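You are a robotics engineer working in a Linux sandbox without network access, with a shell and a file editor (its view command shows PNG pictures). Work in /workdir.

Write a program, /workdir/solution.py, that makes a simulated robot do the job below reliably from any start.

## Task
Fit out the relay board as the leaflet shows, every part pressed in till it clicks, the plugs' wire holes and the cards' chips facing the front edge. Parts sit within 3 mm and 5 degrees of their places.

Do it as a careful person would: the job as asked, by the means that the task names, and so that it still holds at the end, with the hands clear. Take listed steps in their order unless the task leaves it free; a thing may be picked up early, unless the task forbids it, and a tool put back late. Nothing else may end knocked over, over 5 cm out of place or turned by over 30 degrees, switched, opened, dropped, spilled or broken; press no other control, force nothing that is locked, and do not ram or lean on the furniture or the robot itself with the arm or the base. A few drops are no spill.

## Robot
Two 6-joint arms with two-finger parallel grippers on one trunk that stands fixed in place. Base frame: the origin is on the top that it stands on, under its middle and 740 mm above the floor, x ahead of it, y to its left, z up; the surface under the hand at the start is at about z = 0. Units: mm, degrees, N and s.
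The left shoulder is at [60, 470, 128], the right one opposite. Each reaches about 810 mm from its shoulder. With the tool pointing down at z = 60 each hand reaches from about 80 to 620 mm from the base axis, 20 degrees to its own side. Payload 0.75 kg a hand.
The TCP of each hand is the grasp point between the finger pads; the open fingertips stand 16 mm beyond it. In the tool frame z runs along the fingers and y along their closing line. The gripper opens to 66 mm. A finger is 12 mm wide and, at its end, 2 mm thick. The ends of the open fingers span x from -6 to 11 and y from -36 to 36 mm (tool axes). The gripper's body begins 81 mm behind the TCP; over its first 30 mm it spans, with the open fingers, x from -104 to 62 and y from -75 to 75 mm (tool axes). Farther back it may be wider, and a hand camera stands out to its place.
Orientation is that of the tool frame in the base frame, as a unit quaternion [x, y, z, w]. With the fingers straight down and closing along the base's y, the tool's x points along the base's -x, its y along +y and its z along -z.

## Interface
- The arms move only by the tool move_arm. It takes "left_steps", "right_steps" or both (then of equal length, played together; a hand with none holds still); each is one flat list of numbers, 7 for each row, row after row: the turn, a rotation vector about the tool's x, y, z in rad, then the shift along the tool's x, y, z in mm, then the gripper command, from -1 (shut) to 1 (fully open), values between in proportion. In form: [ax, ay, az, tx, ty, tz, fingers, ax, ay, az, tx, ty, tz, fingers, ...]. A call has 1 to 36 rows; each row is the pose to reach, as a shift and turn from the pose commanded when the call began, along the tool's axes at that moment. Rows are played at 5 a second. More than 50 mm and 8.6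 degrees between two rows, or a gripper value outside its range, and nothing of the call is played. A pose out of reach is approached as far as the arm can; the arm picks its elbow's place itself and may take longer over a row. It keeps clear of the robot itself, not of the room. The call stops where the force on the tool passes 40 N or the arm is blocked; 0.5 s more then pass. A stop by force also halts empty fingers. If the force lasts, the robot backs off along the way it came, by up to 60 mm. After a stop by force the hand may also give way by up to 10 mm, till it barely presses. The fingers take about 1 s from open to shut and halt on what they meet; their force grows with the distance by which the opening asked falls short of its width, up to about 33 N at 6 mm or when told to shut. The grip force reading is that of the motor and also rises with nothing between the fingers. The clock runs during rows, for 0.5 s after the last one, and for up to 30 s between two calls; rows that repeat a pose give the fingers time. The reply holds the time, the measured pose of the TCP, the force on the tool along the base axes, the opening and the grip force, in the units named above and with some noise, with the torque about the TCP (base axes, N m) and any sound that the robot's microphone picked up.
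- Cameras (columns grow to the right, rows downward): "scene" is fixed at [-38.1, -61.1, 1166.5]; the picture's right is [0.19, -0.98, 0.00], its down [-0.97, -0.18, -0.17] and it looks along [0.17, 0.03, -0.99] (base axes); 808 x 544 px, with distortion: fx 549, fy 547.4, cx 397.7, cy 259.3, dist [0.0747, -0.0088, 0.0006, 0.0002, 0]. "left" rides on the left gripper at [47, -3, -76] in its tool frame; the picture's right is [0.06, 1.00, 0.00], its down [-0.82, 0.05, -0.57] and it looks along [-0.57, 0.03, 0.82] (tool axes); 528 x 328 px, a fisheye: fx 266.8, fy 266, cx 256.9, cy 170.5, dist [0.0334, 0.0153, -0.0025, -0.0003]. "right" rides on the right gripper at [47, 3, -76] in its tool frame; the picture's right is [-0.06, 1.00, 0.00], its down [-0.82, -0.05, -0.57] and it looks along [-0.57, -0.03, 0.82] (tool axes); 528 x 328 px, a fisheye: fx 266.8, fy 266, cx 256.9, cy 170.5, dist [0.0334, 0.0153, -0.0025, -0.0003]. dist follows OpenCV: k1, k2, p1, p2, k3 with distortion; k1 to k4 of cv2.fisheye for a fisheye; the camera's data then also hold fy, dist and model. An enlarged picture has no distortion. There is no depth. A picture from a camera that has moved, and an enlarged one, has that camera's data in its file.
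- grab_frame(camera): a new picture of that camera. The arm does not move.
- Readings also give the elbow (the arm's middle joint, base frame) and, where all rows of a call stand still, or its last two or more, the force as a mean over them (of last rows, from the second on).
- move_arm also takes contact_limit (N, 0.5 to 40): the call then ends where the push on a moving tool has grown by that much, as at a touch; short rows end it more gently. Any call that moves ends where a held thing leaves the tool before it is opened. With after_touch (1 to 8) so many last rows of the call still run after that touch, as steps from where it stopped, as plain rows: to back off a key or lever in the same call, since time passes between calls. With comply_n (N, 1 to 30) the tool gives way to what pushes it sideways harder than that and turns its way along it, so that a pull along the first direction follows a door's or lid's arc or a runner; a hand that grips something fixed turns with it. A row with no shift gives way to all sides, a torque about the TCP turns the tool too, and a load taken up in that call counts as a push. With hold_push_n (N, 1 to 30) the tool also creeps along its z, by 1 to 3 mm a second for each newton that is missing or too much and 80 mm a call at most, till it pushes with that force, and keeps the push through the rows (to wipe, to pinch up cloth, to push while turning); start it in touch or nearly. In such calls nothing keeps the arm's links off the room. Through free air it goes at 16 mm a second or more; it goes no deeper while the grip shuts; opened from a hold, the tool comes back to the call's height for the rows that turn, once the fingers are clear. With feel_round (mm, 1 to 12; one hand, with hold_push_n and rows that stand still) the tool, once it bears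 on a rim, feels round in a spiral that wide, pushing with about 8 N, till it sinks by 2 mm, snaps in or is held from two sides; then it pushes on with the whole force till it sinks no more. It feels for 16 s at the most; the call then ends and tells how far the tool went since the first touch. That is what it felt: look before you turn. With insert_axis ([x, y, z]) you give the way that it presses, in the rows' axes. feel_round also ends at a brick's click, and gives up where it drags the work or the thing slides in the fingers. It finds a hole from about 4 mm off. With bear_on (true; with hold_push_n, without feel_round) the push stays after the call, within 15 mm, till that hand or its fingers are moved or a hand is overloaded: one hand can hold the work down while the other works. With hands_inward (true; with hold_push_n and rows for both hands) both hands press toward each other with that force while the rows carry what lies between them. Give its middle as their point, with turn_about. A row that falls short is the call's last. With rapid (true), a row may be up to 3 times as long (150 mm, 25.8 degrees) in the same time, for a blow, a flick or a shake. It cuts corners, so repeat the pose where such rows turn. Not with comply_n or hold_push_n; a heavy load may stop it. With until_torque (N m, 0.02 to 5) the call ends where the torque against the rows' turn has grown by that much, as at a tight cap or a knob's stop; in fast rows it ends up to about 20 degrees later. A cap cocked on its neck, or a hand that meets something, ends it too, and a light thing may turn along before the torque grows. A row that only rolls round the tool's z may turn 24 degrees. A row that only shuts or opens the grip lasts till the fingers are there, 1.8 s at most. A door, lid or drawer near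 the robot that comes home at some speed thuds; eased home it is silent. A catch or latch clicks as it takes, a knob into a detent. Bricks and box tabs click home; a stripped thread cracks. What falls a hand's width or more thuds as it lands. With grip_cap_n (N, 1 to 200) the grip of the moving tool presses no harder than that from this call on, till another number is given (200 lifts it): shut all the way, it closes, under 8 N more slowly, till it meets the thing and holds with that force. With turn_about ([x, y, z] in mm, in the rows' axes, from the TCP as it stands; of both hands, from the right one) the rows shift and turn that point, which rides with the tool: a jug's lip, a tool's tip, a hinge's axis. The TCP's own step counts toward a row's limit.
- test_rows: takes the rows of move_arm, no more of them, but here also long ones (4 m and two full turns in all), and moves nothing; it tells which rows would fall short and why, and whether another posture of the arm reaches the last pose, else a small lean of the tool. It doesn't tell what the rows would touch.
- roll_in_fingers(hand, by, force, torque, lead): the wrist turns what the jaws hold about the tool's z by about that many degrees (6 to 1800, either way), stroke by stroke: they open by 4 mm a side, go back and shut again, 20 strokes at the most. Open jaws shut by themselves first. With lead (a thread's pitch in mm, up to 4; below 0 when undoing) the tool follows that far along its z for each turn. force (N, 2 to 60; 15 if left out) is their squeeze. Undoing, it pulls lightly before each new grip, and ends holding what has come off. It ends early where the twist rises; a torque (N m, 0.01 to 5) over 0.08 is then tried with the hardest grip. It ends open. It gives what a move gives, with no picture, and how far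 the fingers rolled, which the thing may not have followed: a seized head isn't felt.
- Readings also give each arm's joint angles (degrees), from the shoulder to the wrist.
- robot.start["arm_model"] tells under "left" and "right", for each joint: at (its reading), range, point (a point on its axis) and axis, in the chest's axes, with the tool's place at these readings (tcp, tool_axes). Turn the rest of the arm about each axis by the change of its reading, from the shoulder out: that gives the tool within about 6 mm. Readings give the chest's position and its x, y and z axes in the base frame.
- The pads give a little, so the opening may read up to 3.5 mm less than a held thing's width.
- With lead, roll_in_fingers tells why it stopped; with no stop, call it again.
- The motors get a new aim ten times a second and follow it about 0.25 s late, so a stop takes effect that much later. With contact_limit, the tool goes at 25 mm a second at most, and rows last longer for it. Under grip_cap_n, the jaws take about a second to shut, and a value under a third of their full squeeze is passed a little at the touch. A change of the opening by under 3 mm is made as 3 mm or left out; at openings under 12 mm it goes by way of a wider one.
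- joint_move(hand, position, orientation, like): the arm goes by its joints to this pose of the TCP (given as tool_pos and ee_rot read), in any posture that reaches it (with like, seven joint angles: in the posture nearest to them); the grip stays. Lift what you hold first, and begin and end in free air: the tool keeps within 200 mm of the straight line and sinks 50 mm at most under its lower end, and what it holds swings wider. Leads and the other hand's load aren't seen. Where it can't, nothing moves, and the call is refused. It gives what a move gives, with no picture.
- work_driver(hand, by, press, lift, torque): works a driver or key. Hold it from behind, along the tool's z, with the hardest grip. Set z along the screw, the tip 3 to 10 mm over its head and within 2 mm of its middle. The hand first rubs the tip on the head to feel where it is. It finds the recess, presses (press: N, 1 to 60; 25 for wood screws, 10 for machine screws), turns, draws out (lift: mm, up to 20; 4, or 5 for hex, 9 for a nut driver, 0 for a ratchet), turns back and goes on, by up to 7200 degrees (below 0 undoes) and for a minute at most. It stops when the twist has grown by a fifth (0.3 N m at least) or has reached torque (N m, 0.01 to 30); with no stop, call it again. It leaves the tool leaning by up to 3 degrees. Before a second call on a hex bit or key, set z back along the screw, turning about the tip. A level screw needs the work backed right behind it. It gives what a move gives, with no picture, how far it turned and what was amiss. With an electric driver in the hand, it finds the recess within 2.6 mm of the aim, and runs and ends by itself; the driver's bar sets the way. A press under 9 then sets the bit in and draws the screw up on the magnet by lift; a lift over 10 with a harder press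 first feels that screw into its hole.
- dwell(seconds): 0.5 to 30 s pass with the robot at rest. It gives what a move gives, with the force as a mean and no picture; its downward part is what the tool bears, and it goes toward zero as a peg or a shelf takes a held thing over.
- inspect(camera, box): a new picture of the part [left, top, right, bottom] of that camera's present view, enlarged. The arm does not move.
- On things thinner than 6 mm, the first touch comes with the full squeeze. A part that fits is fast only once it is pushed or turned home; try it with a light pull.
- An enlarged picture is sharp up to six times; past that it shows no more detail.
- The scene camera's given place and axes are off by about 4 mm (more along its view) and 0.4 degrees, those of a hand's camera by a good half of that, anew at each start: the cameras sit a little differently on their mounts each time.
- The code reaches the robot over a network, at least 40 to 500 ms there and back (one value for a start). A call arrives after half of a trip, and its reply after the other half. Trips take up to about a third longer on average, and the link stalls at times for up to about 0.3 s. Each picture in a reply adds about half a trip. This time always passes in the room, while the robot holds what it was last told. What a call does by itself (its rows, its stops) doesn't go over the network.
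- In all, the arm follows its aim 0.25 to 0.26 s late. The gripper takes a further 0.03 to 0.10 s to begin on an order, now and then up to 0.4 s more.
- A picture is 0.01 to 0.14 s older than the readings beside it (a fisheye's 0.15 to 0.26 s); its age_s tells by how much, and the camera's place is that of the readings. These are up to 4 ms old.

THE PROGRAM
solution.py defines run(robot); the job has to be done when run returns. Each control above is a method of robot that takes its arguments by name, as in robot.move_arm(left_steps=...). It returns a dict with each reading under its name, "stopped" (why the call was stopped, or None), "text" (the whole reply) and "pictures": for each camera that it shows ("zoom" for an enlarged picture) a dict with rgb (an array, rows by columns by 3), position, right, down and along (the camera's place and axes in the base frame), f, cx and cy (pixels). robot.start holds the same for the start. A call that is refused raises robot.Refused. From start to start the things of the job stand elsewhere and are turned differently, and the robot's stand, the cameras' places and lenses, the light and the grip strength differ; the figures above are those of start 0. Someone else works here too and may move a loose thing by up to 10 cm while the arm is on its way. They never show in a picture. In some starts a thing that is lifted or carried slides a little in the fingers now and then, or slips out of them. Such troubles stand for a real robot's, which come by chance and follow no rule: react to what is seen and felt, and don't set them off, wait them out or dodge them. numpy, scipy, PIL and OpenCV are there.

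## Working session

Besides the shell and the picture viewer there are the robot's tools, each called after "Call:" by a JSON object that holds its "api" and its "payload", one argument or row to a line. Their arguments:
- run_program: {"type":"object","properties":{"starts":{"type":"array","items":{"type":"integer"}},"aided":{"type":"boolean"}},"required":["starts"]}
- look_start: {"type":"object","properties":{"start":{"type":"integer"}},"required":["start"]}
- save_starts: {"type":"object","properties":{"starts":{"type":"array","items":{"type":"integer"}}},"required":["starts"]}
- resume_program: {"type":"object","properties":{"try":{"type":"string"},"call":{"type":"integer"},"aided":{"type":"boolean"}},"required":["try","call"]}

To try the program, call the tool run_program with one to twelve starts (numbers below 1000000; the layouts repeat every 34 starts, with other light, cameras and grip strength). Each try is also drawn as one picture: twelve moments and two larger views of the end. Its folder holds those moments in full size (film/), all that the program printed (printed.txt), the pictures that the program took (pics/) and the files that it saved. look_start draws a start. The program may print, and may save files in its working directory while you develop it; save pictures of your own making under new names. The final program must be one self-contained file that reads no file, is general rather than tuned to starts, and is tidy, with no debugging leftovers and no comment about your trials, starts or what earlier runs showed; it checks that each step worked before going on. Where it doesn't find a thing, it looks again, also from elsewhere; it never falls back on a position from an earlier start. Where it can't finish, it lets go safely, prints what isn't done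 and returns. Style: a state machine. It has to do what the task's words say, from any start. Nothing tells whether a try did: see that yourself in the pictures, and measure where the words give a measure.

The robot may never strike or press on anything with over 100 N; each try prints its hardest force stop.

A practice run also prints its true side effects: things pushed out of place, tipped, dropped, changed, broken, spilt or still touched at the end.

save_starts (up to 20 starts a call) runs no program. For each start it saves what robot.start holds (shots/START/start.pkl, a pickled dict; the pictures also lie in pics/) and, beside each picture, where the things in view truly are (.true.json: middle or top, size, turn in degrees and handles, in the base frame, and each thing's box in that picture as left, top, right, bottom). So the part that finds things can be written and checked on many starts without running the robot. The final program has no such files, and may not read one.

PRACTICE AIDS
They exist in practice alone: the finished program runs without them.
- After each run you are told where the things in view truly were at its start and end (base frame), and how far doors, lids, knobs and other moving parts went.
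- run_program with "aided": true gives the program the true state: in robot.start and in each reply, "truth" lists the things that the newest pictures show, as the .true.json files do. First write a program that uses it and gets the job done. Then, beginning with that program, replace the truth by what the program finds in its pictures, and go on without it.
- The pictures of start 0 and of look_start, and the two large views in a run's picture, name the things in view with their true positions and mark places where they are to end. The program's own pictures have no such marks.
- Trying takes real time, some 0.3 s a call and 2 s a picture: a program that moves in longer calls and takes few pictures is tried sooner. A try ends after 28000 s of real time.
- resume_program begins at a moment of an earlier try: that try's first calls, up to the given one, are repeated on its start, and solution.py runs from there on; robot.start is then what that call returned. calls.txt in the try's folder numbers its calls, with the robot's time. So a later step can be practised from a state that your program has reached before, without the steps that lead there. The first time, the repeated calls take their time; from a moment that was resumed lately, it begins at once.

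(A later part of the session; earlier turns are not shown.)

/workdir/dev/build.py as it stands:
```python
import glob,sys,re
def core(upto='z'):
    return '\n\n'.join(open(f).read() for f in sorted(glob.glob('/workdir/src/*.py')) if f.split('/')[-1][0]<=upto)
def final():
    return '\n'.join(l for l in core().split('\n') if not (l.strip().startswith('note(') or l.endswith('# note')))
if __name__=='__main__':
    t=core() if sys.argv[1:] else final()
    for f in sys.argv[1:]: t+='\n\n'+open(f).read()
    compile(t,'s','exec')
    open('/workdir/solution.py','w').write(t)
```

```bash
cd /workdir; cat src/h_job.py
```

```text
# ---------------------------------------------------------------- the job

CALIBRATION_VIEWS = ((0, 0, 0, 190), (55, 5, 10, 150), (-55, 5, -10, 150), (0, -25, 0, 130), (0, 25, 0, 170),
                     (100, 10, 0, 190), (-25, -10, 22, 230), (25, 0, -22, 120), (-100, 15, 0, 150))
SURVEY_VIEWS = ((500, 400, 0, -20), (470, 200, 0, -15), (370, 230, 0, 0), (270, 230, 0, 10), (160, 130, 0, 10),
                (60, 190, -20, 15), (130, 260, -90, 10), (230, 480, 0, 10), (360, 480, 0, 5), (170, 640, 45, 10))
OPEN_HAND = finger_points(66, 2.5)
HARDEST_PUSH = 35.0


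def load(part, move):
    """Points over the fingers and the part between them, in the tool frame."""
    return np.vstack([finger_points(round(move.span), 2.5), carry(inverse(move.hold), surface_points(part.kind.corners, 12))])


class Job:
    """The state machine: each state does its step, checks it and names the next state."""

    def __init__(self, robot):
        self.robot = robot
        self.arms = [Arm(robot, name) for name in ("left", "right")]
        self.rng = np.random.default_rng(0)
        self.board = self.leaflet = None
        self.furniture = Room()
        self.loose, self.mounted = [], {}
        self.tries = collections.Counter()
        self.parked = set()
        self.socket = self.part = self.move = None
        self.held = False

    def run(self):
        state = self.locate
        while state is not None:
            note('STATE', state.__name__)
            try:
                state = state()
            except (Stopped, self.robot.Refused):
                note('STOPPED', traceback.format_exc().split('\n')[-2])
                if state in (self.approach, self.grasp) and not self.held:
                    self.bar(self.move.arm, self.move.take(self.part))
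                state = self.recover

    # ------------------------------------------------------------ moving about

    def room(self, without=None):
        room = Room(self.furniture.heights)
        for part in self.loose + list(self.mounted.values()):
            if part is not without:
                room.add(part.corners)
        return room

    def airspace(self, without=None):
        """The room as if the tallest part might stand anywhere."""
        room = self.room(without)
        np.maximum(room.heights, TALLEST_PART, out=room.heights)
        return room

    def way(self, arm, pose, onward=()):
        """A clear way for the hand to a pose, from which it could also go on through the onward ones, or None."""
        stops = [arm.solve(stop) for stop in (pose, *onward)]
        if any(stop is None for stop in stops):
            return None
        laden = self.held and arm is self.move.arm
        room, points = (self.airspace(self.part), load(self.part, self.move)) if laden else (self.airspace(), OPEN_HAND)
        rest = [q for a, b in zip(stops, stops[1:]) for q in arm.line(a, b) or [b]]
        routes = itertools.islice(room.routes(arm, arm.aim, stops[0], points), 6)
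        return next((path for path in routes if arm.passes(path, rest)), None)

    def take_turn(self, arm):
        """Gets the other arm out of this one's way."""
        for other in self.arms:
            if other is not arm:
                self.park(other)

    def travel(self, arm, pose, opening=None):
        self.take_turn(arm)
        self.follow(arm, self.way(arm, pose), opening)

    def follow(self, arm, path, opening):
        if path is None:
            raise Stopped("no clear way")
        self.parked.discard(arm)
        arm.glide(path, opening)

    def park(self, arm):
        if arm not in self.parked:
            self.follow(arm, self.way(arm, facing((260, 480 * arm.side, 230), 0, 0)), FULL_OPENING)
            self.parked.add(arm)

    def visit(self, arm, poses):
        """Takes the open hand to the first of these poses that it can get to; gives that pose or None."""
        room = self.airspace()
        for pose in poses:
            if arm.solve(pose) is not None and room.free(pose, OPEN_HAND):
                self.take_turn(arm)
                path = self.way(arm, pose)
                if path is not None:
                    self.follow(arm, path, FULL_OPENING)
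                    return pose
        return None

    # ------------------------------------------------------------ the board

    def furnish(self):
        """Maps what stands fixed: the robot, the bench's walls and bin, the board and the leaflet."""
        self.furniture = room = Room()
        for corners in ROBOT_BODY:
            room.add(corners)
        for corners in [*HOLDER, *BENCH_BOUNDS, BIN, *(socket.housing().corners for socket in SOCKETS)]:
            room.add(carry(self.board, corners))
        for w in np.arange(0, LEAFLET_LENGTH, 12):
            room.add(carry(self.leaflet, box((w * 0.5 - 4, 250), LEAFLET_WIDTH + 16, (0, (w + 12) * 0.866))))

    def locate(self):
        """Finds the board and the leaflet roughly, from the scene camera."""
        for arm in self.arms:
            arm.anchor()
            self.park(arm)
        for _ in range(3):
            picture = self.robot.grab_frame(camera="scene")["pictures"]["scene"]
            view = View(picture, given_pose(picture))
            (self.board, board_match), (self.leaflet, leaflet_match) = find_board(view), find_leaflet(view)
            note('board', self.board[:2, 3], board_match, 'leaflet', self.leaflet[:2, 3], leaflet_match)
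            if board_match > 0.4 and leaflet_match > 0.3:
                self.furnish()
                return self.calibrate
        return self.finish

    def calibrate(self):
        """Learns each arm's errors from pictures of its fingertips and of the board."""
        sights, rough = [], self.board
        for arm in self.arms:
            view = arm.look((257, 150), 125)
            tips = measure_fingertips(view, arm.width)
            for yaw, tilt, roll, back in CALIBRATION_VIEWS:
                turn = turn_z(yaw - 30 * arm.side) @ turn_x(roll) @ facing((0, 0, 0), 0, tilt, back) @ shift(25)
                places = (carry(self.board, (-25, y * arm.side, 0)) for y in (30, 55, 80, 105))
                if self.visit(arm, (shift(*place) @ turn for place in places)) is None:
                    continue
                guess = self.board if arm.errors.any() else find_board(arm.look())[0]
                close = arm.look((257, 125), 125)
                edges = measure_board(close, guess)
                if edges is not None:
                    sights += [(arm, close, edges, False)] + [(arm, view, tips, True)] * 3 * (tips is not None)
                    tips = None
                    self.board, residual = calibrate(self.arms, self.board, sights)
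                    note(arm.name, len(edges.points), f'{residual:.2f}', self.board[:2, 3], arm.errors)
            if sum(sight[0] is arm and not sight[3] for sight in sights) < 4:
                self.tries["calibrate"] += 1
                return self.calibrate if self.tries["calibrate"] < 3 else self.finish
        self.leaflet = self.board @ inverse(rough) @ self.leaflet
        self.furnish()
        dump(kind='board', board=self.board, leaflet=self.leaflet)  # note
        return self.take_stock

    # ------------------------------------------------------------ finding parts

    def wanted(self):
        """How many parts of each kind are still to be fitted."""
        return collections.Counter(KINDS[socket.takes] for socket in SOCKETS if socket.name not in self.mounted)

    def missing(self):
        return self.wanted() - collections.Counter(part.kind for part in self.loose)

    def survey(self, arm, place, yaw, tilt):
        """A wide look at the table round a place, or None where the arm cannot get there."""
        poses = (facing(place, yaw + turn, tilt + lean, back) @ shift(-10)
                 for lean in (0, -15, 15, -30) for turn in (0, 40, -40, 90, -90) for back in (230, 170))
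        if self.visit(arm, poses) is None:
            return None
        hidden = [carry(self.board, box(220, 334, (-BOARD_TOP, 12))),
                  leaflet_points(self.leaflet, (-218, 218), (-4, LEAFLET_LENGTH)).reshape(-1, 3)]
        hidden += [part.corners for part in self.mounted.values()] + ROBOT_BODY[1:]
        return Survey(arm.look(), hidden)

    def follow_up(self, surveys, dismissed):
        """Examines the spots of these surveys that no known part accounts for, the plainest to see first."""
        spots = [spot for survey in surveys for spot in survey.spots]
        spots.sort(key=lambda spot: (spot[0] <= DARK) * 1000 + np.linalg.norm((spot[1] - spot[2])[:2]))
        for shade, place, eye in spots:
            ray = (place - eye) / np.linalg.norm(place - eye)
            known = [(part.middle, 0.6 * part.kind.size.max()) for part in self.loose] + [(point, 0) for point in dismissed]
            explained = any(np.linalg.norm(np.cross(point - eye, ray)) < max(size, 23) for point, size in known)
            on_bench = (np.abs(carry(inverse(self.board), place)[:2]) < WORK_AREA).all()
            on_bench &= self.furniture.at(self.furniture.heights, place) < 100
            wanted = any(SHADE[solid.colour] == shade for kind in self.missing() for solid in kind.solids)
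            if on_bench and wanted and not explained:
                self.examine(place)
                dismissed.append(place)

    def take_stock(self):
        """Surveys each side of the table and examines what lies there."""
        dismissed = []
        jitter = 35 * min(self.tries["stock"], 2)
        for arm in self.arms[::-1]:
            surveys = []
            for x, y, yaw, tilt in SURVEY_VIEWS if self.missing() else ():
                place = np.array([x, y * arm.side, 0]) + jitter * self.rng.uniform(-1, 1, 3) * [1, 1, 0]
                place[1] = np.clip(place[1], self.board[1, 3] - 560, self.board[1, 3] + 560)
                survey = self.survey(arm, place, yaw * arm.side + jitter * self.rng.uniform(-1, 1), tilt)
                if survey is not None:
                    surveys.append(survey)
            self.follow_up(surveys, dismissed)
        self.tries["stock"] += 1
        note('missing', [k.name for k in self.missing()])
        return self.take_stock if self.missing() and self.tries["stock"] < 2 else self.choose

    def viewpoints(self, arm, place, part, taken):
        """Poses from which to see a part, unlike those taken: its ends if it lies, else its corners."""
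        outward = heading(place - arm.shoulder[:3, 3])
        if part is None:
            angles = [(turn + outward, tilt) for tilt in (-15, 8) for turn in (0, 60, -60, 120, -120, 180)]
        else:
            axis = heading(part.pose[:, 0 if abs(part.pose[2, 2]) > 0.9 else 2])
            turns = (40, 140, -40, -140) if abs(part.pose[2, 2]) > 0.9 else (18, -162, -25, 155, 50, -130, -50, 130)
            angles = [(axis + turn, tilt) for tilt in (-24, -10) for turn in turns]
            angles += [(outward + turn, 10) for turn in (0, 90, -90)]
        angles += [(outward + turn, tilt) for tilt in (-30, -42) for turn in (0, 35, -35)]
        for yaw, tilt in angles:
            for back in (95, 130):
                pose = facing(place, yaw, tilt, back)
                eye = carry(pose, arm.mount[:3, 3])
                if all(np.linalg.norm(eye - other) > 55 for other in taken):
                    yield pose

    def examine(self, place):
        """Looks at a place from several sides till it is sure what lies there; keeps and gives that part."""
        arms = sorted(self.arms, key=lambda arm: np.linalg.norm(place - arm.shoulder[:3, 3]) + 80 * (arm in self.parked))
        best, best_rating, readings, taken, blanks = None, 0.0, [], [], 0
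        while len(taken) < 7 and blanks < 3:
            arm = next((arm for arm in arms if self.visit(arm, self.viewpoints(arm, place, best, taken)) is not None), None)
            if arm is None:
                break
            view = arm.look_at(box(64, 64, 44) + place, 0)
            taken.append(view.pose[:3, 3])
            readings = Reader(view, place).read(self.wanted(), [part for part in readings[:3] if part.cover > 0.6])
            rating = rate(readings)
            note('read', place, f'{rating:.2f}', [(p.kind.name, int(p.score), round(p.fit, 2), round(p.cover, 2)) for p in readings[:2]])
            blanks += rating < 0.1 and best is None
            if rating > max(best_rating, 0.1):
                best, best_rating, place = readings[0], rating, readings[0].middle
            if rating >= 1:
                break
        if best_rating < 0.4:
            return None
        best.fresh, best.rating = True, best_rating
        self.loose = [part for part in self.loose if np.linalg.norm(part.middle - best.middle) > 12] + [best]
        alike = [part for part in self.loose if part.kind is best.kind]
        if len(alike) > self.wanted()[best.kind]:
            self.loose.remove(min(alike, key=lambda part: (part.rating, part is best, gap(part.pose, best.pose))))
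        note('found', best.kind.name, best.middle, best.pose[:3, 2], heading(best.pose[:, 1]))
        return best if best in self.loose else None

    def search(self):
        """The part is not where it was thought to be: looks at that place, then round it."""
        place = self.part.middle * [1, 1, 0] + [0, 0, 12]
        self.loose = [part for part in self.loose if part is not self.part]
        kind, dismissed = self.part.kind, []
        arm = min(self.arms, key=lambda arm: np.linalg.norm(place - arm.shoulder[:3, 3]))
        for offset in ((0, 0), (90, 0), (-90, 0), (0, 130), (0, -130)):
            survey = self.survey(arm, place + [*offset, 0], 0, 5)
            if survey is not None:
                self.follow_up([survey], dismissed)
            if kind not in self.missing():
                break
        return self.choose

    # ------------------------------------------------------------ one part at a time

    def choose(self):
        """Takes the next empty socket in the leaflet's order and plans the next move toward filling it."""
        todo = [socket for socket in SOCKETS if socket.name not in self.mounted and self.tries[socket.name] < 20]
        todo = only(todo, self.tries)  # note
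        if not todo:
            return self.finish
        self.socket = todo[0]
        self.tries[self.socket.name] += 1
        seat = self.board @ self.socket.seat()
        parts = sorted((part for part in self.loose if part.kind.name == self.socket.takes),
                       key=lambda part: (not part.upright, gap(part.pose, seat)))
        if not parts:
            self.tries[self.socket.name] += 4
            return self.take_stock
        parts = [part for part in parts if gap(part.pose, seat) < 5] or parts
        neighbours = sorted((part for part in self.loose if part not in parts and gap(part.pose, parts[0].pose) < 110),
                            key=lambda part: gap(part.pose, parts[0].pose))
        chores = [(part, Planner.carry_on) for part in self.loose if part not in parts and self.hemmed_in(part)]
        chores += [(part, Planner.next_move) for part in parts] + [(part, Planner.carry_on) for part in neighbours]
        for self.part, chore in chores:
            self.move = self.plan(chore)
            if self.move is not None:
                note('PLAN', self.socket.name, chore.__name__, self.part.kind.name, self.move.arm.name, self.move.inserts, f'{self.move.cost:.1f}', self.part.middle, self.move.target[:3, 3], 'tilt', [round(math.degrees(math.acos(min(1, -(p @ self.move.hold)[2, 2])))) for p in (self.part.pose, self.move.target)], self.move.span)
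                return self.approach
            self.part.roomy = True
        self.tries[self.socket.name] += 4
        for arm in self.arms:
            arm.barred.clear()
        self.loose.remove(parts[0])
        self.examine(parts[0].middle)
        return self.choose

    def planner(self, part, room):
        """The planner for a part; it goes to the socket in hand, or else to the next one of its kind."""
        socket = next(socket for socket in (self.socket, *SOCKETS)
                      if socket.takes == part.kind.name and socket.name not in self.mounted)
        return Planner(self.arms, room, part, self.board @ socket.seat(), self.rng)

    def hemmed_in(self, part):
        """Whether the parts that go on the board before this one would leave the hand no way to it."""
        if not part.roomy:
            room = Room(self.furniture.heights)
            for socket in itertools.takewhile(lambda socket: socket.takes != part.kind.name, SOCKETS):
                room.add(carry(self.board @ socket.seat(), KINDS[socket.takes].corners))
            pickups = self.planner(part, room).pickups(part, SMALL_TILTS + LARGE_TILTS)
            part.roomy = next((move for move in pickups if move.cost < 12), None) is not None
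        return not part.roomy

    def bar(self, arm, pose):
        """Keeps the planner from this pose of the tool."""
        q = arm.solve(pose)
        if q is not None:
            arm.barred.append(q)

    def plan(self, chore):
        """The planner's best move of which the robot allows every stretch, or None."""
        part, room = self.part, self.room(self.part)
        for _ in range(25):
            move = chore(self.planner(part, room))
            if move is None:
                break
            arm, take, put = move.arm, move.take(part), move.target @ move.hold
            lifted, hover = shift(z=LIFT) @ take, shift(z=LIFT) @ put
            self.take_turn(arm)
            if not self.held and self.way(arm, take @ shift(z=-STAND_OFF), (take, lifted)) is None:
                self.bar(arm, take)
            elif self.way(arm, hover, (put, put @ shift(z=-STAND_OFF))) is None:
                self.bar(arm, put)
            elif self.held or any(self.airspace(part).routes(arm, arm.solve(lifted), arm.solve(hover), load(part, move))):
                return move
            else:
                self.bar(arm, take if move.inserts else put)
            note('barred', arm.name, arm.barred[-1], part.middle, move.target[:3, 3])
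        return None

    def approach(self):
        """Stands off the part and checks where it is."""
        part, move, arm = self.part, self.move, self.move.arm
        self.travel(arm, move.take(part) @ shift(z=-STAND_OFF), FULL_OPENING)
        readings = Reader(arm.look_at(part.corners, 14), part.middle).read([part.kind], [part])
        same = next((reading for reading in readings if reading.like(part)), None)
        note('pre', [(p.like(part), int(p.score), round(p.fit, 2), round(p.cover, 2)) for p in readings[:3]], same and same.middle - part.middle)
        if same is not None and same.fit > 0.5 and same.score > readings[0].score - 25:
            moved = np.linalg.norm(same.middle - part.middle)
            part.pose = same.pose @ turn_z(180 * (same.pose[:3, 1] @ part.pose[:3, 1] < 0))
            return self.grasp if moved < 5 else self.choose
        if part.fresh and part.doubted:
            return self.grasp
        self.loose.remove(part)
        found = self.examine(part.middle)
        if found is None:
            return self.search
        found.doubted = found.like(part) and np.linalg.norm(found.middle - part.middle) < 3
        return self.choose

    def grasp(self):
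        """Goes in along the fingers, shuts them and lifts the part."""
        part, move, arm = self.part, self.move, self.move.arm
        tool = move.take(part)
        part.fresh, part.roomy = False, True
        arm.glide(arm.straight([tool @ shift(z=-48)], 7), self.loose_grip(tool))
        arm.play(arm.straight([tool, tool, tool], 7))
        note('at grasp', carry(tool, FINGERTIP) - carry(arm.pose, FINGERTIP), arm.push)
        arm.play([arm.aim] * 3, 0)
        note('width', arm.width, move.span, arm.reply[arm.name + '_grip_force'])
        if not self.holding():
            raise Stopped("the fingers did not meet the part")
        self.held = True
        move.hold, move.twist = squeezed(part.kind, inverse(part.turned(move.twist).pose) @ arm.pose), 0
        arm.glide(arm.straight([shift(z=rise) @ tool for rise in (6, 12, LIFT)], 25))
        self.check_hold()
        return self.insert if move.inserts else self.set_down

    def loose_grip(self, tool):
        """The opening at which the fingers pass both the part and its neighbours."""
        return self.move.breadth + 2 * (self.room(self.part).grip_gap(tool, self.move.breadth) or 2.5)

    def holding(self):
        return -4.5 < self.move.arm.width - self.move.span < 2.5

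    def check_hold(self):
        """Measures how the part sits in the fingers; tells whether it could."""
        kind, move, arm = self.part.kind, self.move, self.move.arm
        if not self.holding():
            raise Stopped("the part is no longer in the fingers")
        view = arm.look_at(carry(arm.pose @ inverse(move.hold), kind.corners), 14)
        for socket in SOCKETS:
            if socket.colour == kind.solids[0].colour == MINT:
                extent = box(*np.add(socket.size[:2], 5), (0, 27 if socket.name in self.mounted else 12))
                view.paint(view.blind, carry(self.board @ shift(socket.x, socket.y), extent), 1)
        dump(kind='hold', name=kind.name, hold=move.hold, n=view.n)  # note
        hold, fit = measure_hold(view, kind, move.hold)
        note('hold', kind.name, f'{fit:.2f}', step_of(inverse(hold) @ move.hold @ shift(*FINGERTIP))[:3] - FINGERTIP, step_of(inverse(hold) @ move.hold)[3:])
        if fit > 0.5:
            move.hold = hold
        return fit > 0.5

    def let_go(self, tool):
        """Opens the fingers a little at this pose and draws them back along their length."""
        arm = self.move.arm
        arm.relax()
        arm.play([arm.aim] * 2, self.loose_grip(tool))
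        self.held = False
        arm.play(arm.straight([tool @ shift(z=-back) for back in (6, 13, 21, 30, 44, 60, STAND_OFF)]))

    def set_down(self):
        """Puts the part on the table, where it can be taken by a better hold or by the other hand."""
        part, move, arm = self.part, self.move, self.move.arm
        self.travel(arm, shift(z=LIFT) @ move.target @ move.hold)
        self.check_hold()
        tool = shift(z=0.2) @ move.target @ move.hold
        arm.glide(arm.straight([shift(z=22) @ tool], 10))
        arm.play(arm.straight([tool, tool], 5))
        note('set', self.offset(), arm.push)
        if not self.holding():
            raise Stopped("the part is no longer in the fingers")
        part.pose = move.target
        self.let_go(tool)
        return self.choose

    def insert(self):
        """Brings the part's foot just over its socket."""
        move, arm, socket = self.move, self.move.arm, self.socket
        self.travel(arm, shift(z=max(socket.depth + 40, LIFT - 8)) @ move.target @ move.hold)
        if not self.check_hold():
            raise Stopped("the part has moved in the fingers")
        arm.glide(arm.straight([shift(z=socket.depth + 16) @ move.target @ move.hold], 10))
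        note('hover', self.offset())
        return self.enter

    def offset(self):
        """Where the part in the fingers is, from its target."""
        return step_of(inverse(self.move.target) @ self.move.arm.pose @ inverse(self.move.hold))

    def bear(self, force):
        """Pushes the part on down from where it is, keeping it upright; gives its height over its seat."""
        move = self.move
        x, y, height = self.offset()[:3]
        lower = min(height, max(height - 3, 1.5))
        move.arm.lean(move.target @ shift(x, y, lower) @ move.hold, inverse(move.hold)[:3, 3], force)
        note('press bear', force, self.offset(), move.arm.reply[move.arm.name + '_contact_force'], move.arm.width)
        return self.offset()[2]

    def push_home(self):
        """Pushes ever harder till the part clicks; gives its height from before the fingers could slide on it."""
        arm, force = self.move.arm, 7
        height = sure_height = self.offset()[2]
        with contextlib.suppress(Stopped):
            while not arm.latched and max(force, arm.push) <= HARDEST_PUSH and height > -5:
                before, height = height, self.bear(force)
                sure_height = height if force < 20 else sure_height
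                force += 4 * (height > before - 1)
        return sure_height

    def enter(self):
        """Lowers the part into the mouth of its socket, and feels for that if it meets the rim."""
        move, arm, mouth = self.move, self.move.arm, self.socket.depth - 3
        arm.sounds.clear()
        arm.play(arm.straight([shift(z=mouth) @ move.target @ move.hold], 4))
        self.bear(0)
        for _ in range(2):
            if not arm.latched and self.offset()[2] > mouth:
                if not arm.feel_in(3 + move.misses):
                    return self.withdraw
                note('press feel', self.offset(), arm.reply[arm.name + '_contact_force'], arm.width)
        return self.press if arm.latched or self.offset()[2] <= mouth else self.withdraw

    def press(self):
        """Pushes the part home; if it is well in but will not click, the fingertips are to finish that."""
        height = self.push_home()
        return self.release if self.move.arm.latched or height < 4 else self.withdraw

    def withdraw(self):
        """The part has not gone in: lifts it out, for another try or for a new hold."""
        move, arm = self.move, self.move.arm
        x, y, height = self.offset()[:3]
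        arm.play(arm.straight([move.target @ shift(x, y, max(height, 0) + rise) @ move.hold for rise in (4, 12, 24, 45)], 12))
        arm.anchor()
        move.misses += 1
        if move.misses > 2:
            raise Stopped("the part does not go into its socket")
        return self.insert

    def release(self):
        """Leaves the part in its socket."""
        part, move, arm = self.part, self.move, self.move.arm
        part.pose, part.fresh, part.doubted = move.target, True, True
        self.let_go(shift(z=self.offset()[2]) @ move.target @ move.hold)
        arm.anchor()
        return self.confirm if arm.latched else self.poke

    def poke(self):
        """Presses with the fingertips on top of a part that stands in its socket but has not clicked."""
        move, arm = self.move, self.move.arm
        corner = FINGERTIP + [np.clip(-40 * move.hold[2, 0], -5, 5), 0, 0]
        move.hold = pose_of(UP * self.part.kind.size[2], move.hold[:3, :3]) @ shift(*-corner)
        above = [shift(z=height) @ move.target @ move.hold for height in (40, 16, 3)]
        arm.glide(arm.straight(above[:1], 10), max(move.span - 13, 0))
        arm.glide(arm.straight(above[1:2], 10))
        arm.play(arm.straight(above[2:], 4))
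        self.push_home()
        arm.play(arm.straight(above[::-1], 12))
        return self.confirm if arm.latched else self.choose

    def confirm(self):
        """The part has clicked and has not been heard to come loose again: it counts as fitted."""
        self.loose.remove(self.part)
        self.mounted[self.socket.name] = self.part
        note('MOUNTED', self.socket.name)
        return self.choose

    # ------------------------------------------------------------ trouble and the end

    def recover(self):
        """Gets the hand clear after a stop; puts down what it still holds, or looks for what it lost."""
        self.tries["recover"] += 1
        if self.tries["recover"] > 30:
            return self.finish
        left_in_socket = False
        if self.held and not self.holding():
            self.held, self.part.pose = False, self.move.arm.pose @ inverse(self.move.hold)
            left_in_socket = self.move.inserts and np.linalg.norm(self.offset()[:3]) < self.socket.depth + 10
        for arm in self.arms:
            if arm not in self.parked:
                if not self.held and arm.opening == 0:
                    arm.play([arm.aim] * 2, max(arm.width, self.move.span) + 8)
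                goal = arm.raised(arm.aim, min(arm.pose[2, 3] + 60, 150))
                if goal is not None:
                    arm.glide(arm.line(arm.aim, goal, 10) or [arm.aim])
                arm.anchor()
        if self.move is None:
            return self.take_stock if all(arm.errors.any() for arm in self.arms) else self.locate
        if left_in_socket:
            self.part.pose, self.part.fresh, self.part.doubted = self.move.target, True, True
            return self.choose
        if not self.held:
            return self.search if self.part in self.loose else self.choose
        self.check_hold()
        self.part.pose = self.move.arm.pose @ inverse(self.move.hold)
        holding = replace(self.move, inserts=False, misses=0)
        move = self.plan(lambda planner: planner.carry_on([holding]))
        if move is None:
            return self.finish
        self.move = move
        return self.set_down

    def finish(self):
        """Puts down what a hand may still hold and takes both hands away."""
        if self.tries["finish"] < 3:
            self.tries["finish"] += 1
            if self.held:
                arm = self.move.arm
                arm.send([np.r_[-depth * arm.pose[2, :3], 0, 0, 0] for depth in range(10, 361, 10)], contact_limit=12)
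                self.let_go(arm.pose)
            for arm in self.arms:
                self.park(arm)
        return None


def run(robot):
    robot = Rec(robot)  # note
    job = Job(robot)
    job.run()
    left = [socket.name for socket in SOCKETS if socket.name not in job.mounted]
    print("Not fitted: " + ", ".join(left) if left else "All parts are in.")
    print('cpu', round(time.process_time()), 'clock', _state['clock'], 'calls', _state['n'])  # note
```

```bash
cd /workdir; cat src/e_parts.py
```

```text
# ---------------------------------------------------------------- the parts
# A part's frame lies in the middle of its foot, z toward its top, x toward its back, y along its width.

PLAIN, DARK = 0, 1
HUES = {PINK: (-60, 14), RED: (14, 42), ORANGE: (42, 72), YELLOW: (72, 105), GREEN: (140, 215), BLUE: (215, 290)}
SHADE = {colour: index + 2 for index, colour in enumerate(HUES)}
SHADE.update({MINT: SHADE[GREEN], BLACK: DARK, SILVER: PLAIN})
UP, FRONT = np.array([0.0, 0, 1]), np.array([-1.0, 0, 0])


def shades(rgb, detail=1):
    """Sorts pixels into plain, dark and the six hues, with the table as the measure of light and cast.

    Paler spots up to detail pixels wide count as plain."""
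    plain = (np.linalg.norm((tint(rgb) - tint(TABLE))[..., :3], axis=-1) < 0.2) & (rgb.min(-1) > 60)
    table = np.median(rgb[plain], axis=0) if plain.mean() > 0.05 else np.array(TABLE)
    red, green, blue = np.moveaxis(np.log(rgb * ((143, 141, 134) / table).astype(np.float32) + 12), -1, 0)
    a, b = (red - green) / math.sqrt(2), (red + green - 2 * blue) / math.sqrt(6)
    hue = (np.degrees(np.arctan2(b, a)) + 60) % 360 - 60
    result = ((red + green + blue) / 3 < math.log(56)).astype(np.uint8)
    chroma = np.hypot(a, b)
    vivid = chroma > np.maximum(0.65 * cv2.morphologyEx(chroma, cv2.MORPH_CLOSE, np.ones((detail, detail))), 0.19)
    for colour, (low, high) in HUES.items():
        result[vivid & (hue >= low) & (hue < high)] = SHADE[colour]
    return result


@dataclass
class Decal:
    """A patch on a face in which the given share of pixels has not the body's colour."""
    corners: np.ndarray
    normal: np.ndarray
    share: float


def rim(corners, normal):
    """The four creases round a flat rectangle: two ends and the normal of its face each."""
    ring = np.unique(corners, axis=0)[[0, 1, 3, 2]]
    return [(a, b, normal) for a, b in zip(ring, np.roll(ring, -1, 0))]


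def block(depth, width, height):
    """A box with a chamfer round its foot."""
    return np.vstack([box(depth - 2, width - 2, (0, 0))[::2], box(depth, width, (1, height))])


@dataclass(eq=False)
class Kind:
    """A sort of part; bite is how far the fingers reach down it, lean how far it tips over to lie.

    grips tells for each axis how unwelcome a grip along it is."""
    name: str
    solids: list
    bite: float
    decals: list = field(default_factory=list)
    creases: list = field(default_factory=list)
    keyed: bool = False
    lean: float = 90.0
    grips: tuple = (0.5, 0, 0.5)

    def __post_init__(self):
        self.corners = np.vstack([solid.corners for solid in self.solids])
        self.size = np.ptp(self.corners, axis=0)
        self.middle = UP * self.size[2] / 2
        self.shade = SHADE[self.solids[0].colour]
        self.body = np.vstack([solid.corners for solid in self.solids if solid.corners[:, 2].max() > self.middle[2]])
        turns = [np.eye(4), turn_y(self.lean), turn_y(-self.lean)]
        if self.lean == 90:
            turns = turns[:2] + [turn_x(90), turn_x(180), turns[2], turn_x(-90)]
        self.rests = [self.grounded(turn @ shift(*-self.middle)) for turn in turns]
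        self.distinct_rests = self.rests if self.keyed else self.rests[:4]

    def grounded(self, pose):
        return shift(z=-carry(pose, self.corners)[:, 2].min()) @ pose

    def edges(self, view, pose, reach):
        if self.shade == PLAIN:
            return view.seek(*view.along(self.creases, pose)[:2], pose, reach)
        return view.find_edges(self.solids, pose, reach)


def relay(name, colour):
    return Kind(name, [Solid(block(21.5, 28.1, 34.1), colour)], 17, [Decal(box(13, 21, (34, 34)), UP, 0.35)])


def fuse(name, colour):
    solids = [Solid(block(13.1, 16.1, 25.4), colour), Solid(box(10.8, 13.8, (25.4, 26.6)), colour)]
    return Kind(name, solids, 13, [Decal(box(6, 10.5, (26.6, 26.6)), UP, 0.85)])


def plug(name, ways):
    width, places = 7.62 * ways, (np.arange(ways) - (ways - 1) / 2) * 7.62
    disc = np.array([(2.5 * math.cos(a), 2.5 * math.sin(a), 25) for a in np.radians(np.arange(0, 360, 30))])
    screws = [Decal(disc + [1.9, y, 0], UP, 0.9) for y in places]
    holes = [Decal(box((-9, -9), 5.2, (11.2, 19)) + [0, y, 0], FRONT, 0.9) for y in places]
    solids = [Solid(box(17.7, width - 0.3, (9.5, 25)), MINT), Solid(block(12.1, width + 0.1, 9.5), MINT)]
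    return Kind(name, solids, 12, screws + holes, keyed=True)


def card(name, colour, plug_width):
    solids = [Solid(box(1.55, 47.8, (11.1, 46)), colour), Solid(block(12, plug_width, 11.1), BLACK)]
    chips = [Decal(box((-1, -1), ys, zs), FRONT, share) for ys, zs, share in (
        ((-4, 21), (14, 42), 0.25), ((-20, -7), (26.3, 40.3), 0.92), ((-19, -7.7), (14.5, 20), 0.9))]
    return Kind(name, solids, 20, chips, keyed=True, lean=96.3, grips=(None, 0, 15))


def heat_sink():
    """Its slot runs right through and widens to a funnel at the foot."""
    fins = [box(24, 1.3, (0, 34)) + [0, y, 0] for y in np.linspace(-14.35, 14.35, 7)]
    solids = [Solid(corners, BLACK) for corners in [box(11.6, 22.6, (0, 34)), box(2, 28, (0, 34))] + fins]
    creases = [crease for fin in fins for side in (-1, 1)
               for crease in rim(fin[fin[:, 0] == 12 * side], -side * FRONT)[::2]]
    mouths = rim(box(5.5, 16.8, (34, 34)), UP) + rim(box(8, 19.2, (0, 0)), -UP)
    return Kind("heat sink", solids, 18, creases=creases + mouths * 2)


def converter():
    body = box(25.4, 50.8, (0, 19))
    creases = rim(box(17, 36, (19, 19)), UP) + rim(body[body[:, 2] > 0], UP)
    for axis, side in itertools.product((0, 1), (-1, 1)):
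        creases += rim(body[body[:, axis] * side > 0], np.eye(3)[axis] * side)
    return Kind("converter", [Solid(body, SILVER)], 8.5, creases=creases)


KINDS = {kind.name: kind for kind in (
    heat_sink(), converter(), relay("orange relay", ORANGE), relay("blue relay", BLUE),
    card("control card", GREEN, 42), card("network card", BLUE, 32),
    fuse("pink fuse", PINK), fuse("green fuse", GREEN), fuse("red fuse", RED), fuse("yellow fuse", YELLOW),
    plug("two-way plug", 2), plug("three-way plug", 3), plug("four-way plug", 4), plug("five-way plug", 5))}
LETTERING = (11.8, 28.3)


@dataclass(eq=False)
class Part:
    """A part and its pose; score, cover and fit tell how well a picture bears that out."""
    kind: Kind
    pose: np.ndarray
    score: float = 0.0
    cover: float = 0.0
    fit: float = 0.0
    rating: float = 0.0
    fresh: bool = False
    doubted: bool = False
    roomy: bool = False

    @property
    def corners(self):
        return carry(self.pose, self.kind.corners)

    @property
    def middle(self):
        return carry(self.pose, self.kind.middle)

    @property
    def upright(self):
        return self.pose[2, 2] > 0.95

    def turned(self, angle):
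        return Part(self.kind, shift(*self.middle) @ turn_z(angle) @ shift(*-self.middle) @ self.pose)

    def like(self, other):
        """Whether both are the same part, lying the same way."""
        agree = np.diag(self.pose[:3, :3].T @ other.pose[:3, :3])
        return self.kind is other.kind and agree[2] > 0.9 and (agree[1] if self.kind.keyed else abs(agree[1])) > 0.9


def lettering(rgb, scale, depth=0.5):
    """Where a picture with this many pixels to a millimetre shows fine dark print."""
    level = np.log(cv2.GaussianBlur(rgb.max(-1), (0, 0), 0.15 * scale).astype(np.float32) + 12)
    size = int(3 * scale) | 1
    return cv2.morphologyEx(level, cv2.MORPH_BLACKHAT, np.ones((size, size), np.uint8)) > depth


def patches(mask, join):
    """The pixels of each patch of a mask; those less than join pixels apart count as one."""
    count, index = cv2.connectedComponents(cv2.dilate(mask.astype(np.uint8), np.ones((join, join), np.uint8)))
    pixels, owners = np.argwhere(mask), index[mask > 0]
    return [pixels[owners == i] for i in range(1, count)]


class Reader:
    """Tells which part a close picture shows near a place, and how it lies."""
    COARSE = 3
    RAYS = np.array([(math.cos(a), math.sin(a)) for a in np.radians(np.arange(0, 360, 10))])
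    SPINS = np.array([turn_z(yaw) for yaw in range(0, 360, 4)])

    def __init__(self, view, place):
        self.view, self.place = view, place
        self.scale = view.scale(place)
        self.clear = view.blind[1::self.COARSE, 1::self.COARSE] == 0
        coarse = cv2.resize(view.rgb, self.clear.shape[::-1], interpolation=cv2.INTER_AREA)
        self.shades = shades(coarse, int(7 * self.scale / self.COARSE) | 1)

    def blobs(self):
        """The shade and the pixels of each patch of colour, nearest to the place first."""
        aim, scale = self.view.project(self.place), self.scale / self.COARSE
        found = []
        for shade in np.unique(self.shades[self.shades > PLAIN]):
            mask = ((self.shades == shade) & self.clear).astype(np.uint8)
            mask = cv2.morphologyEx(mask, cv2.MORPH_OPEN, np.ones((2, 2), np.uint8), anchor=(0, 0))
            found += [(shade, (pixels[:, ::-1] + 1.5) * self.COARSE - 0.5) for pixels in patches(mask, 5)
                      if len(pixels) > 25 * scale ** 2]
        return sorted(found, key=lambda blob: np.linalg.norm(blob[1] - aim, axis=1).min())

    def guesses(self, kind, shade, pixels):
        """Ways for a part to lie so that its solids of this shade fill the hull of these pixels."""
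        corners = np.vstack([solid.corners for solid in kind.solids if SHADE[solid.colour] == shade])
        reach = (pixels @ self.RAYS.T).max(0)
        for rest in kind.distinct_rests:
            points = np.einsum("nij,kj->nki", self.SPINS[:, :3, :3], carry(rest, corners))
            level = points[0, :, 2].mean()
            wanted = self.view.on_level(reach @ self.RAYS / 18, level)
            places = np.tile(wanted * [1, 1, 0], (len(points), 1))
            for _ in range(3):
                model = (self.view.project(points + places[:, None]) @ self.RAYS.T).max(1)
                places += wanted - self.view.on_level(model @ self.RAYS / 18, level)
            miss = np.abs(model - reach).mean(1) / self.scale
            for i in np.flatnonzero((miss <= np.roll(miss, 1)) & (miss < np.roll(miss, -1))):
                yield miss[i], Part(kind, shift(*places[i]) @ self.SPINS[i] @ rest)

    def converters(self):
        """A converter under each patch of print that has the size of its lettering."""
        kind = KINDS["converter"]
        for pixels in patches(lettering(self.view.rgb, self.scale) & (self.view.blind == 0), int(4 * self.scale)):
            points = self.view.on_level(pixels[:, ::-1], kind.size[2])[:, :2].astype(np.float32)
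            (x, y), size, yaw = cv2.minAreaRect(points)
            if np.abs(np.sort(size) - LETTERING).max() < 2.0:
                yield Part(kind, shift(x, y) @ turn_z(yaw + 90 * (size[0] > size[1])))

    def settle(self, part, reaches=(2.0, 0.8, 0.4)):
        """Shifts and turns the part on the table till its edges fit; reaches are in mm."""
        middle, start = part.middle, part.pose
        part.pose, part.fit = fit_edges(
            self.view, lambda pose, reach: part.kind.edges(self.view, pose, reach),
            lambda x: shift(*(middle + [x[0], x[1], 0])) @ turn_z(x[2]) @ shift(*-middle) @ start,
            (6, 6, 12), [max(int(r * self.scale), 3) for r in reaches])

    def contrasts(self, creases, pose, span=0.5):
        """The step of brightness across each of the creases in sight."""
        points, normals, indices = self.view.along(creases, pose)
        if not len(points):
            return np.zeros(0)
        offsets = np.array([-span, span]) * self.scale
        level = np.log(self.view.across(self.view.project(carry(pose, points)), normals, offsets).mean(2) + 8)
        return np.array([abs(np.median(np.diff(level[indices == i]))) for i in np.unique(indices)])

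    def weigh(self, part):
        """Scores the part by the area of the picture that speaks for it, less what speaks against it."""
        view, kind = self.view, part.kind
        creases = np.minimum(self.contrasts(kind.creases, part.pose) / 0.25, 1)
        if kind.shade == PLAIN:
            part.cover, part.score = 1.0, 1000 + 50 * creases.sum()
            return
        owners = view.owners(kind.solids, part.pose)
        foreign = np.full(owners.shape, 0.04, np.float32)
        eye = carry(inverse(part.pose), view.pose[:3, 3])
        for decal in kind.decals:
            if (eye - decal.corners[0]) @ decal.normal > 0:
                view.paint(foreign, carry(part.pose, decal.corners), decal.share)
        owners, foreign = (a[1::self.COARSE, 1::self.COARSE] for a in (owners, foreign))
        inside = (owners >= 0) & self.clear
        seen, foreign = self.shades[inside], foreign[inside]
        matches = seen == np.array([SHADE[solid.colour] for solid in kind.solids])[owners[inside]]
        odds = np.where(matches, (1 - foreign) / 0.04, foreign / np.where(seen == DARK, 0.08, 0.9))
        part.score = np.log(odds).sum() * (self.COARSE / self.scale) ** 2 / 3.2
        part.score += 15 * (creases - 0.4).sum() + 60 * part.fit
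        part.cover = matches[foreign < 0.1].sum() / max((foreign < 0.1).sum(), 1)

    def read(self, kinds, seeds=()):
        """All likely readings of the picture, the best first."""
        guesses = list(self.converters()) if KINDS["converter"] in kinds else []
        for shade, pixels in self.blobs()[:2]:
            found = [guess for kind in kinds if shade in [SHADE[solid.colour] for solid in kind.solids]
                     for guess in self.guesses(kind, shade, pixels)]
            guesses += [part for miss, part in sorted(found, key=lambda guess: guess[0])[:16] if miss < 4]
        guesses = [part for part in guesses if np.linalg.norm((part.middle - self.place)[:2]) < 25]
        for part in guesses:
            self.weigh(part)
        guesses = sorted(guesses, key=lambda part: -part.score)[:8] + [Part(part.kind, part.pose) for part in seeds]
        for part in guesses:
            self.settle(part)
            self.weigh(part)
        return sorted(guesses, key=lambda part: -part.score)


def rate(readings):
    """How far the best of these readings can be trusted: 1 or more is sure."""
    if not readings:
        return 0.0
    best = readings[0]
    margin = best.score - next((other.score for other in readings if not other.like(best)), 0)
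    quality = min(best.fit / 0.6, (best.cover - 0.5) / 0.25, 1)
    return max(quality, 0) * min(0.5 + margin / 56, 1)


def squeezed(kind, hold):
    """A hold once the pads have squared and centred the part."""
    axis = np.abs(hold[:3, 1]).argmax()
    wanted = np.eye(3)[axis] * np.sign(hold[axis, 1])
    result = nudge(np.r_[0, 0, 0, np.degrees(np.cross(hold[:3, 1], wanted))])
    result = shift(*kind.middle) @ result @ shift(*-kind.middle) @ hold
    result[axis, 3] = kind.middle[axis]
    return result


def measure_hold(view, kind, hold):
    """The hold that a picture of the part in the fingers shows, and the share of its edges that fit.

    The hold may be as it was thought to be, a little off, or the part may have slid along the fingers."""
    pads = shift(*FINGERTIP * [1, 1, 0.6])
    scale = view.scale(view.tool[:3, 3])

    def attempt(slide, reaches):
        return fit_edges(view, lambda pose, reach: kind.edges(view, pose, reach),
                         lambda x: view.tool @ pads @ shift(z=slide) @ nudge(x) @ inverse(hold @ pads),
                         (1.5, 0.4, 0.7, 0.5, 3, 0.7), [max(int(reach * scale), 3) for reach in reaches])

    pose, fit = attempt(0, (0.5, 0.3))
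    bar = fit + 0.12
    for slide in (0, 3, 6, 9, -3, -7):
        if bar < 1:
            other, other_fit = attempt(slide, (2.0, 1.0, 0.5, 0.3))
            if other_fit > bar:
                pose, fit, bar = other, other_fit, other_fit + 0.08
    return inverse(pose) @ view.tool, fit
```

```bash
cd /workdir; cat src/a_geometry.py src/c_board.py; cat dev/exp.py; cat dev/mk.sh
```

```text
"""Fits out the relay board: heat sinks, converter, relays, cards, fuses and plugs.

Lengths are in mm and angles in degrees; a pose is a 4x4 matrix in the base frame.
"""
import collections
import contextlib
import functools
import itertools
import math
import re
from dataclasses import dataclass, field, replace

import cv2
import numpy as np
from scipy.spatial.transform import Rotation

cv2.setNumThreads(1)


# ---------------------------------------------------------------- geometry

def shift(x=0.0, y=0.0, z=0.0):
    return np.array([[1.0, 0, 0, x], [0, 1, 0, y], [0, 0, 1, z], [0, 0, 0, 1]])


def turn_x(angle):
    c, s = math.cos(math.radians(angle)), math.sin(math.radians(angle))
    return np.array([[1, 0, 0, 0], [0, c, -s, 0], [0, s, c, 0], [0, 0, 0, 1]])


def turn_y(angle):
    c, s = math.cos(math.radians(angle)), math.sin(math.radians(angle))
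    return np.array([[c, 0, s, 0], [0, 1, 0, 0], [-s, 0, c, 0], [0, 0, 0, 1]])


def turn_z(angle):
    c, s = math.cos(math.radians(angle)), math.sin(math.radians(angle))
    return np.array([[c, -s, 0, 0], [s, c, 0, 0], [0, 0, 1, 0], [0, 0, 0, 1]])


def pose_of(position, rotation):
    pose = np.eye(4)
    pose[:3, :3], pose[:3, 3] = rotation, position
    return pose


def nudge(step):
    """The pose for six numbers: a shift and a rotation vector."""
    return pose_of(step[:3], cv2.Rodrigues(np.radians(np.asarray(step[3:6], float)))[0])


def step_of(pose):
    return np.r_[pose[:3, 3], Rotation.from_matrix(pose[:3, :3]).as_rotvec(degrees=True)]


def inverse(pose):
    back = pose[:3, :3].T
    return pose_of(-back @ pose[:3, 3], back)


def carry(pose, points):
    return np.asarray(points, float) @ pose[:3, :3].T + pose[:3, 3]


def heading(vector):
    return math.degrees(math.atan2(vector[1], vector[0]))


def gap(a, b):
    """The level distance between two poses."""
    return math.hypot(a[0, 3] - b[0, 3], a[1, 3] - b[1, 3])


def box(xs, ys, zs):
    """The corners of a box; a single number stands for that size about zero."""
    spans = [(-s / 2, s / 2) if np.isscalar(s) else s for s in (xs, ys, zs)]
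    return np.array(list(itertools.product(*spans)), float)


def robust_fit(residuals, spread, noise, start=None, rounds=4):
    """Least squares that discounts outliers; spread is how far from zero each unknown may lie."""
    spread = np.asarray(spread, float)
    x = np.zeros(len(spread)) if start is None else np.array(start, float)
    for _ in range(rounds):
        r = residuals(x)
        slopes = np.stack([residuals(x + d) - r for d in np.eye(len(x)) * 0.01], 1) / 0.01
        weighted = slopes.T / (noise ** 2 + r ** 2)
        x -= np.linalg.solve(weighted @ slopes + np.diag(spread ** -2), weighted @ r + x / spread ** 2)
    return x


DOWN = turn_y(180)
# ---------------------------------------------------------------- the board
# Its frame lies in the middle of its top face, x toward the rear edge and y to the left.

BOARD_TOP = 24.0
HOLDER = (box(222, 336, (-BOARD_TOP, -17)), box(202, 326, (-BOARD_TOP, 4)),
          box(211, (146, 164), (-BOARD_TOP, 4)), box(211, (-164, -146), (-BOARD_TOP, 4)))
BENCH_BOUNDS = (box((425, 600), 1800, (0, 900)), box(1000, (770, 1000), (0, 900)), box(1000, (-1000, -770), (0, 900)))
BIN = box((182, 440), (421, 600), (0, 98))
WORK_AREA = (360, 635)
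COLUMNS = (115.0, 60.0, 5.0, -50.0)

ORANGE, BLUE, PINK, RED = (195, 95, 35), (45, 85, 190), (215, 115, 160), (190, 45, 40)
YELLOW, GREEN, MINT = (205, 175, 35), (45, 150, 70), (75, 165, 105)
BLACK, GREY, SILVER, CREAM = (20, 20, 20), (62, 62, 64), (140, 142, 140), (190, 188, 165)
LACQUER, TABLE = (42, 88, 52), (145, 143, 128)


@dataclass
class Socket:
    """A place on the board, what it takes, and the outer size of its housing."""
    name: str
    takes: str
    x: float
    y: float
    size: tuple
    colour: tuple
    floor: float = 1.5

    @property
    def depth(self):
        return self.size[2] - self.floor

    def seat(self):
        """The pose, on the board, of a part that is home."""
        return shift(self.x, self.y, self.floor)

    def housing(self):
        depth, width, height = self.size
        return Solid(box(depth, width, (0, height)) + [self.x, self.y, 0], self.colour)


SOCKETS = (
    Socket("Q1", "heat sink", 75.5, 110.0, (4.5, 16.0, 24.0), BLACK),
    Socket("Q2", "heat sink", 75.5, 55.0, (4.5, 16.0, 24.0), BLACK),
    Socket("DC-DC", "converter", 75.5, -26.0, (30.9, 56.5, 8.5), BLACK),
    Socket("K2", "orange relay", 25.0, COLUMNS[1], (27.2, 33.7, 10.0), GREY),
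    Socket("K3", "orange relay", 25.0, COLUMNS[2], (27.2, 33.7, 10.0), GREY),
    Socket("K1", "blue relay", 25.0, COLUMNS[0], (27.2, 33.7, 10.0), GREY),
    Socket("K4", "blue relay", 25.0, COLUMNS[3], (27.2, 33.7, 10.0), GREY),
    Socket("CONTROL", "control card", 56.0, -109.0, (17.7, 47.7, 10.0), CREAM),
    Socket("NETWORK", "network card", -19.0, -109.0, (17.7, 37.7, 10.0), CREAM),
    Socket("F1", "pink fuse", -25.0, COLUMNS[0], (18.7, 21.7, 11.0), BLACK),
    Socket("F2", "green fuse", -25.0, COLUMNS[1], (18.7, 21.7, 11.0), BLACK),
    Socket("F3", "red fuse", -25.0, COLUMNS[2], (18.7, 21.7, 11.0), BLACK),
    Socket("F4", "yellow fuse", -25.0, COLUMNS[3], (18.7, 21.7, 11.0), BLACK),
    Socket("X1", "three-way plug", -75.0, COLUMNS[0], (17.7, 28.6, 10.0), MINT),
    Socket("X2", "five-way plug", -75.0, COLUMNS[1], (17.7, 43.8, 10.0), MINT),
    Socket("X3", "two-way plug", -75.0, COLUMNS[2], (17.7, 20.95, 10.0), MINT),
    Socket("X4", "four-way plug", -75.0, COLUMNS[3], (17.7, 36.2, 10.0), MINT),
)
MARKS = [Solid(box(5.25, 12.3, (0, 0)) + [x, y + 8.0, 0], colour)
         for x, colours in ((6.5, (BLUE, ORANGE, ORANGE, BLUE)), (-39.5, (PINK, GREEN, RED, YELLOW)))
         for y, colour in zip(COLUMNS, colours)]
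LANDMARKS = [socket.housing() for socket in SOCKETS] + MARKS
BRIGHT = [solid.colour for solid in LANDMARKS if max(solid.colour) > 100]


def find_board(view):
    """A first guess of the board's pose from one picture, and how well it matches."""
    cell = 3.0
    grid = level_grid((0, 620), (-450, 450), BOARD_TOP + 4, cell)
    seen = tint(cv2.GaussianBlur(view.resample(grid), (0, 0), 0.8))
    seen[~view.shows(grid)] = tint(TABLE)
    plate = [Solid(box(200, 296, (0, 0)), LACQUER)]
    best = (None, -1.0)
    for yaw in range(-30, 31, 3):
        model = np.full((100, 124, 3), TABLE, np.uint8)
        for solid in plate + LANDMARKS:
            corners = carry(turn_z(yaw), solid.corners)[:, 1::-1] / cell + [62, 50]
            cv2.fillConvexPoly(model, cv2.convexHull((corners * 8).astype(np.int32)), solid.colour, shift=3)
        scores = cv2.matchTemplate(seen, tint(cv2.GaussianBlur(model, (0, 0), 1.0)), cv2.TM_CCOEFF_NORMED)
        _, score, _, (column, row) = cv2.minMaxLoc(scores)
        if score > best[1]:
            best = (shift(*grid[row + 50, column + 62, :2], BOARD_TOP) @ turn_z(yaw), score)
    return best


def match_landmarks(view, board, reach):
    """Finds each socket and colour mark up to reach pixels from where it should be."""
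    colours = np.array([solid.colour for solid in LANDMARKS] + [LACQUER], np.uint8)
    model = tint(cv2.GaussianBlur(colours[view.owners(LANDMARKS, board)], (0, 0), 1.5))
    seen = tint(cv2.copyMakeBorder(cv2.GaussianBlur(view.rgb, (0, 0), 1.5), *[reach] * 4, cv2.BORDER_REPLICATE))
    points, pixels = [], []
    for solid in LANDMARKS:
        corners = carry(board, solid.corners)
        if view.shows(corners, 9).all():
            outline = view.project(corners)
            (u0, v0), (u1, v1) = outline.min(0).astype(int) - 7, outline.max(0).astype(int) + 8
            window = seen[v0:v1 + 2 * reach, u0:u1 + 2 * reach]
            _, score, _, at = cv2.minMaxLoc(cv2.matchTemplate(window, model[v0:v1, u0:u1], cv2.TM_CCOEFF_NORMED))
            if score > 0.4:
                points += [solid.corners.mean(0)] * 2
                pixels += [view.project(corners.mean(0)) + at - reach] * 2
    normals = np.tile(np.eye(2), (len(points) // 2, 1))
    return Edges(np.reshape(points, (-1, 3)), np.reshape(pixels, (-1, 2)), normals, len(points))


def measure_board(view, guess):
    """The edges of the landmarks in a picture of the bare board, or None where they do not fit."""
    board = guess
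    for reach in (36, 14):
        found = match_landmarks(view, board, reach)
        if found.sought < 10:
            return None
        board = board @ nudge(robust_fit(lambda x: found.misses(view, board @ nudge(x)),
                                         (15, 15, 10, 3, 3, 3), reach / 8, rounds=6))
    board, _ = fit_edges(view, lambda pose, reach: view.find_edges(LANDMARKS, pose, reach),
                         lambda x: board @ nudge(x), (5, 5, 5, 3, 3, 3), (6, 3))
    edges = view.find_edges(LANDMARKS, board, 3, only=BRIGHT)
    board = board @ nudge(robust_fit(lambda x: edges.misses(view, board @ nudge(x)), (5, 5, 5, 3, 3, 3), 0.4))
    fitting = (np.abs(edges.misses(view, board)) < 0.8).sum()
    return edges if fitting > max(40, 0.6 * edges.sought) else None
SUBSETS={16:'Q1 Q2 DC-DC K2',24:'DC-DC K2 F4 X1',6:'Q1 K1 CONTROL F1 X2 X4',1:'DC-DC F2 X3 F4'}
POKES={6:'Q1 K1 CONTROL F1',1:'DC-DC X3 F4'}
_press=Job.press
def press(self):
    if self.socket.name in POKES.get(_start,'').split() and self.tries[self.socket.name]<4 and not self.move.arm.latched: return self.release
    return _press(self)
Job.press=press
#!/bin/bash
cd /workdir/dev; python build.py rec.py "$@"
```

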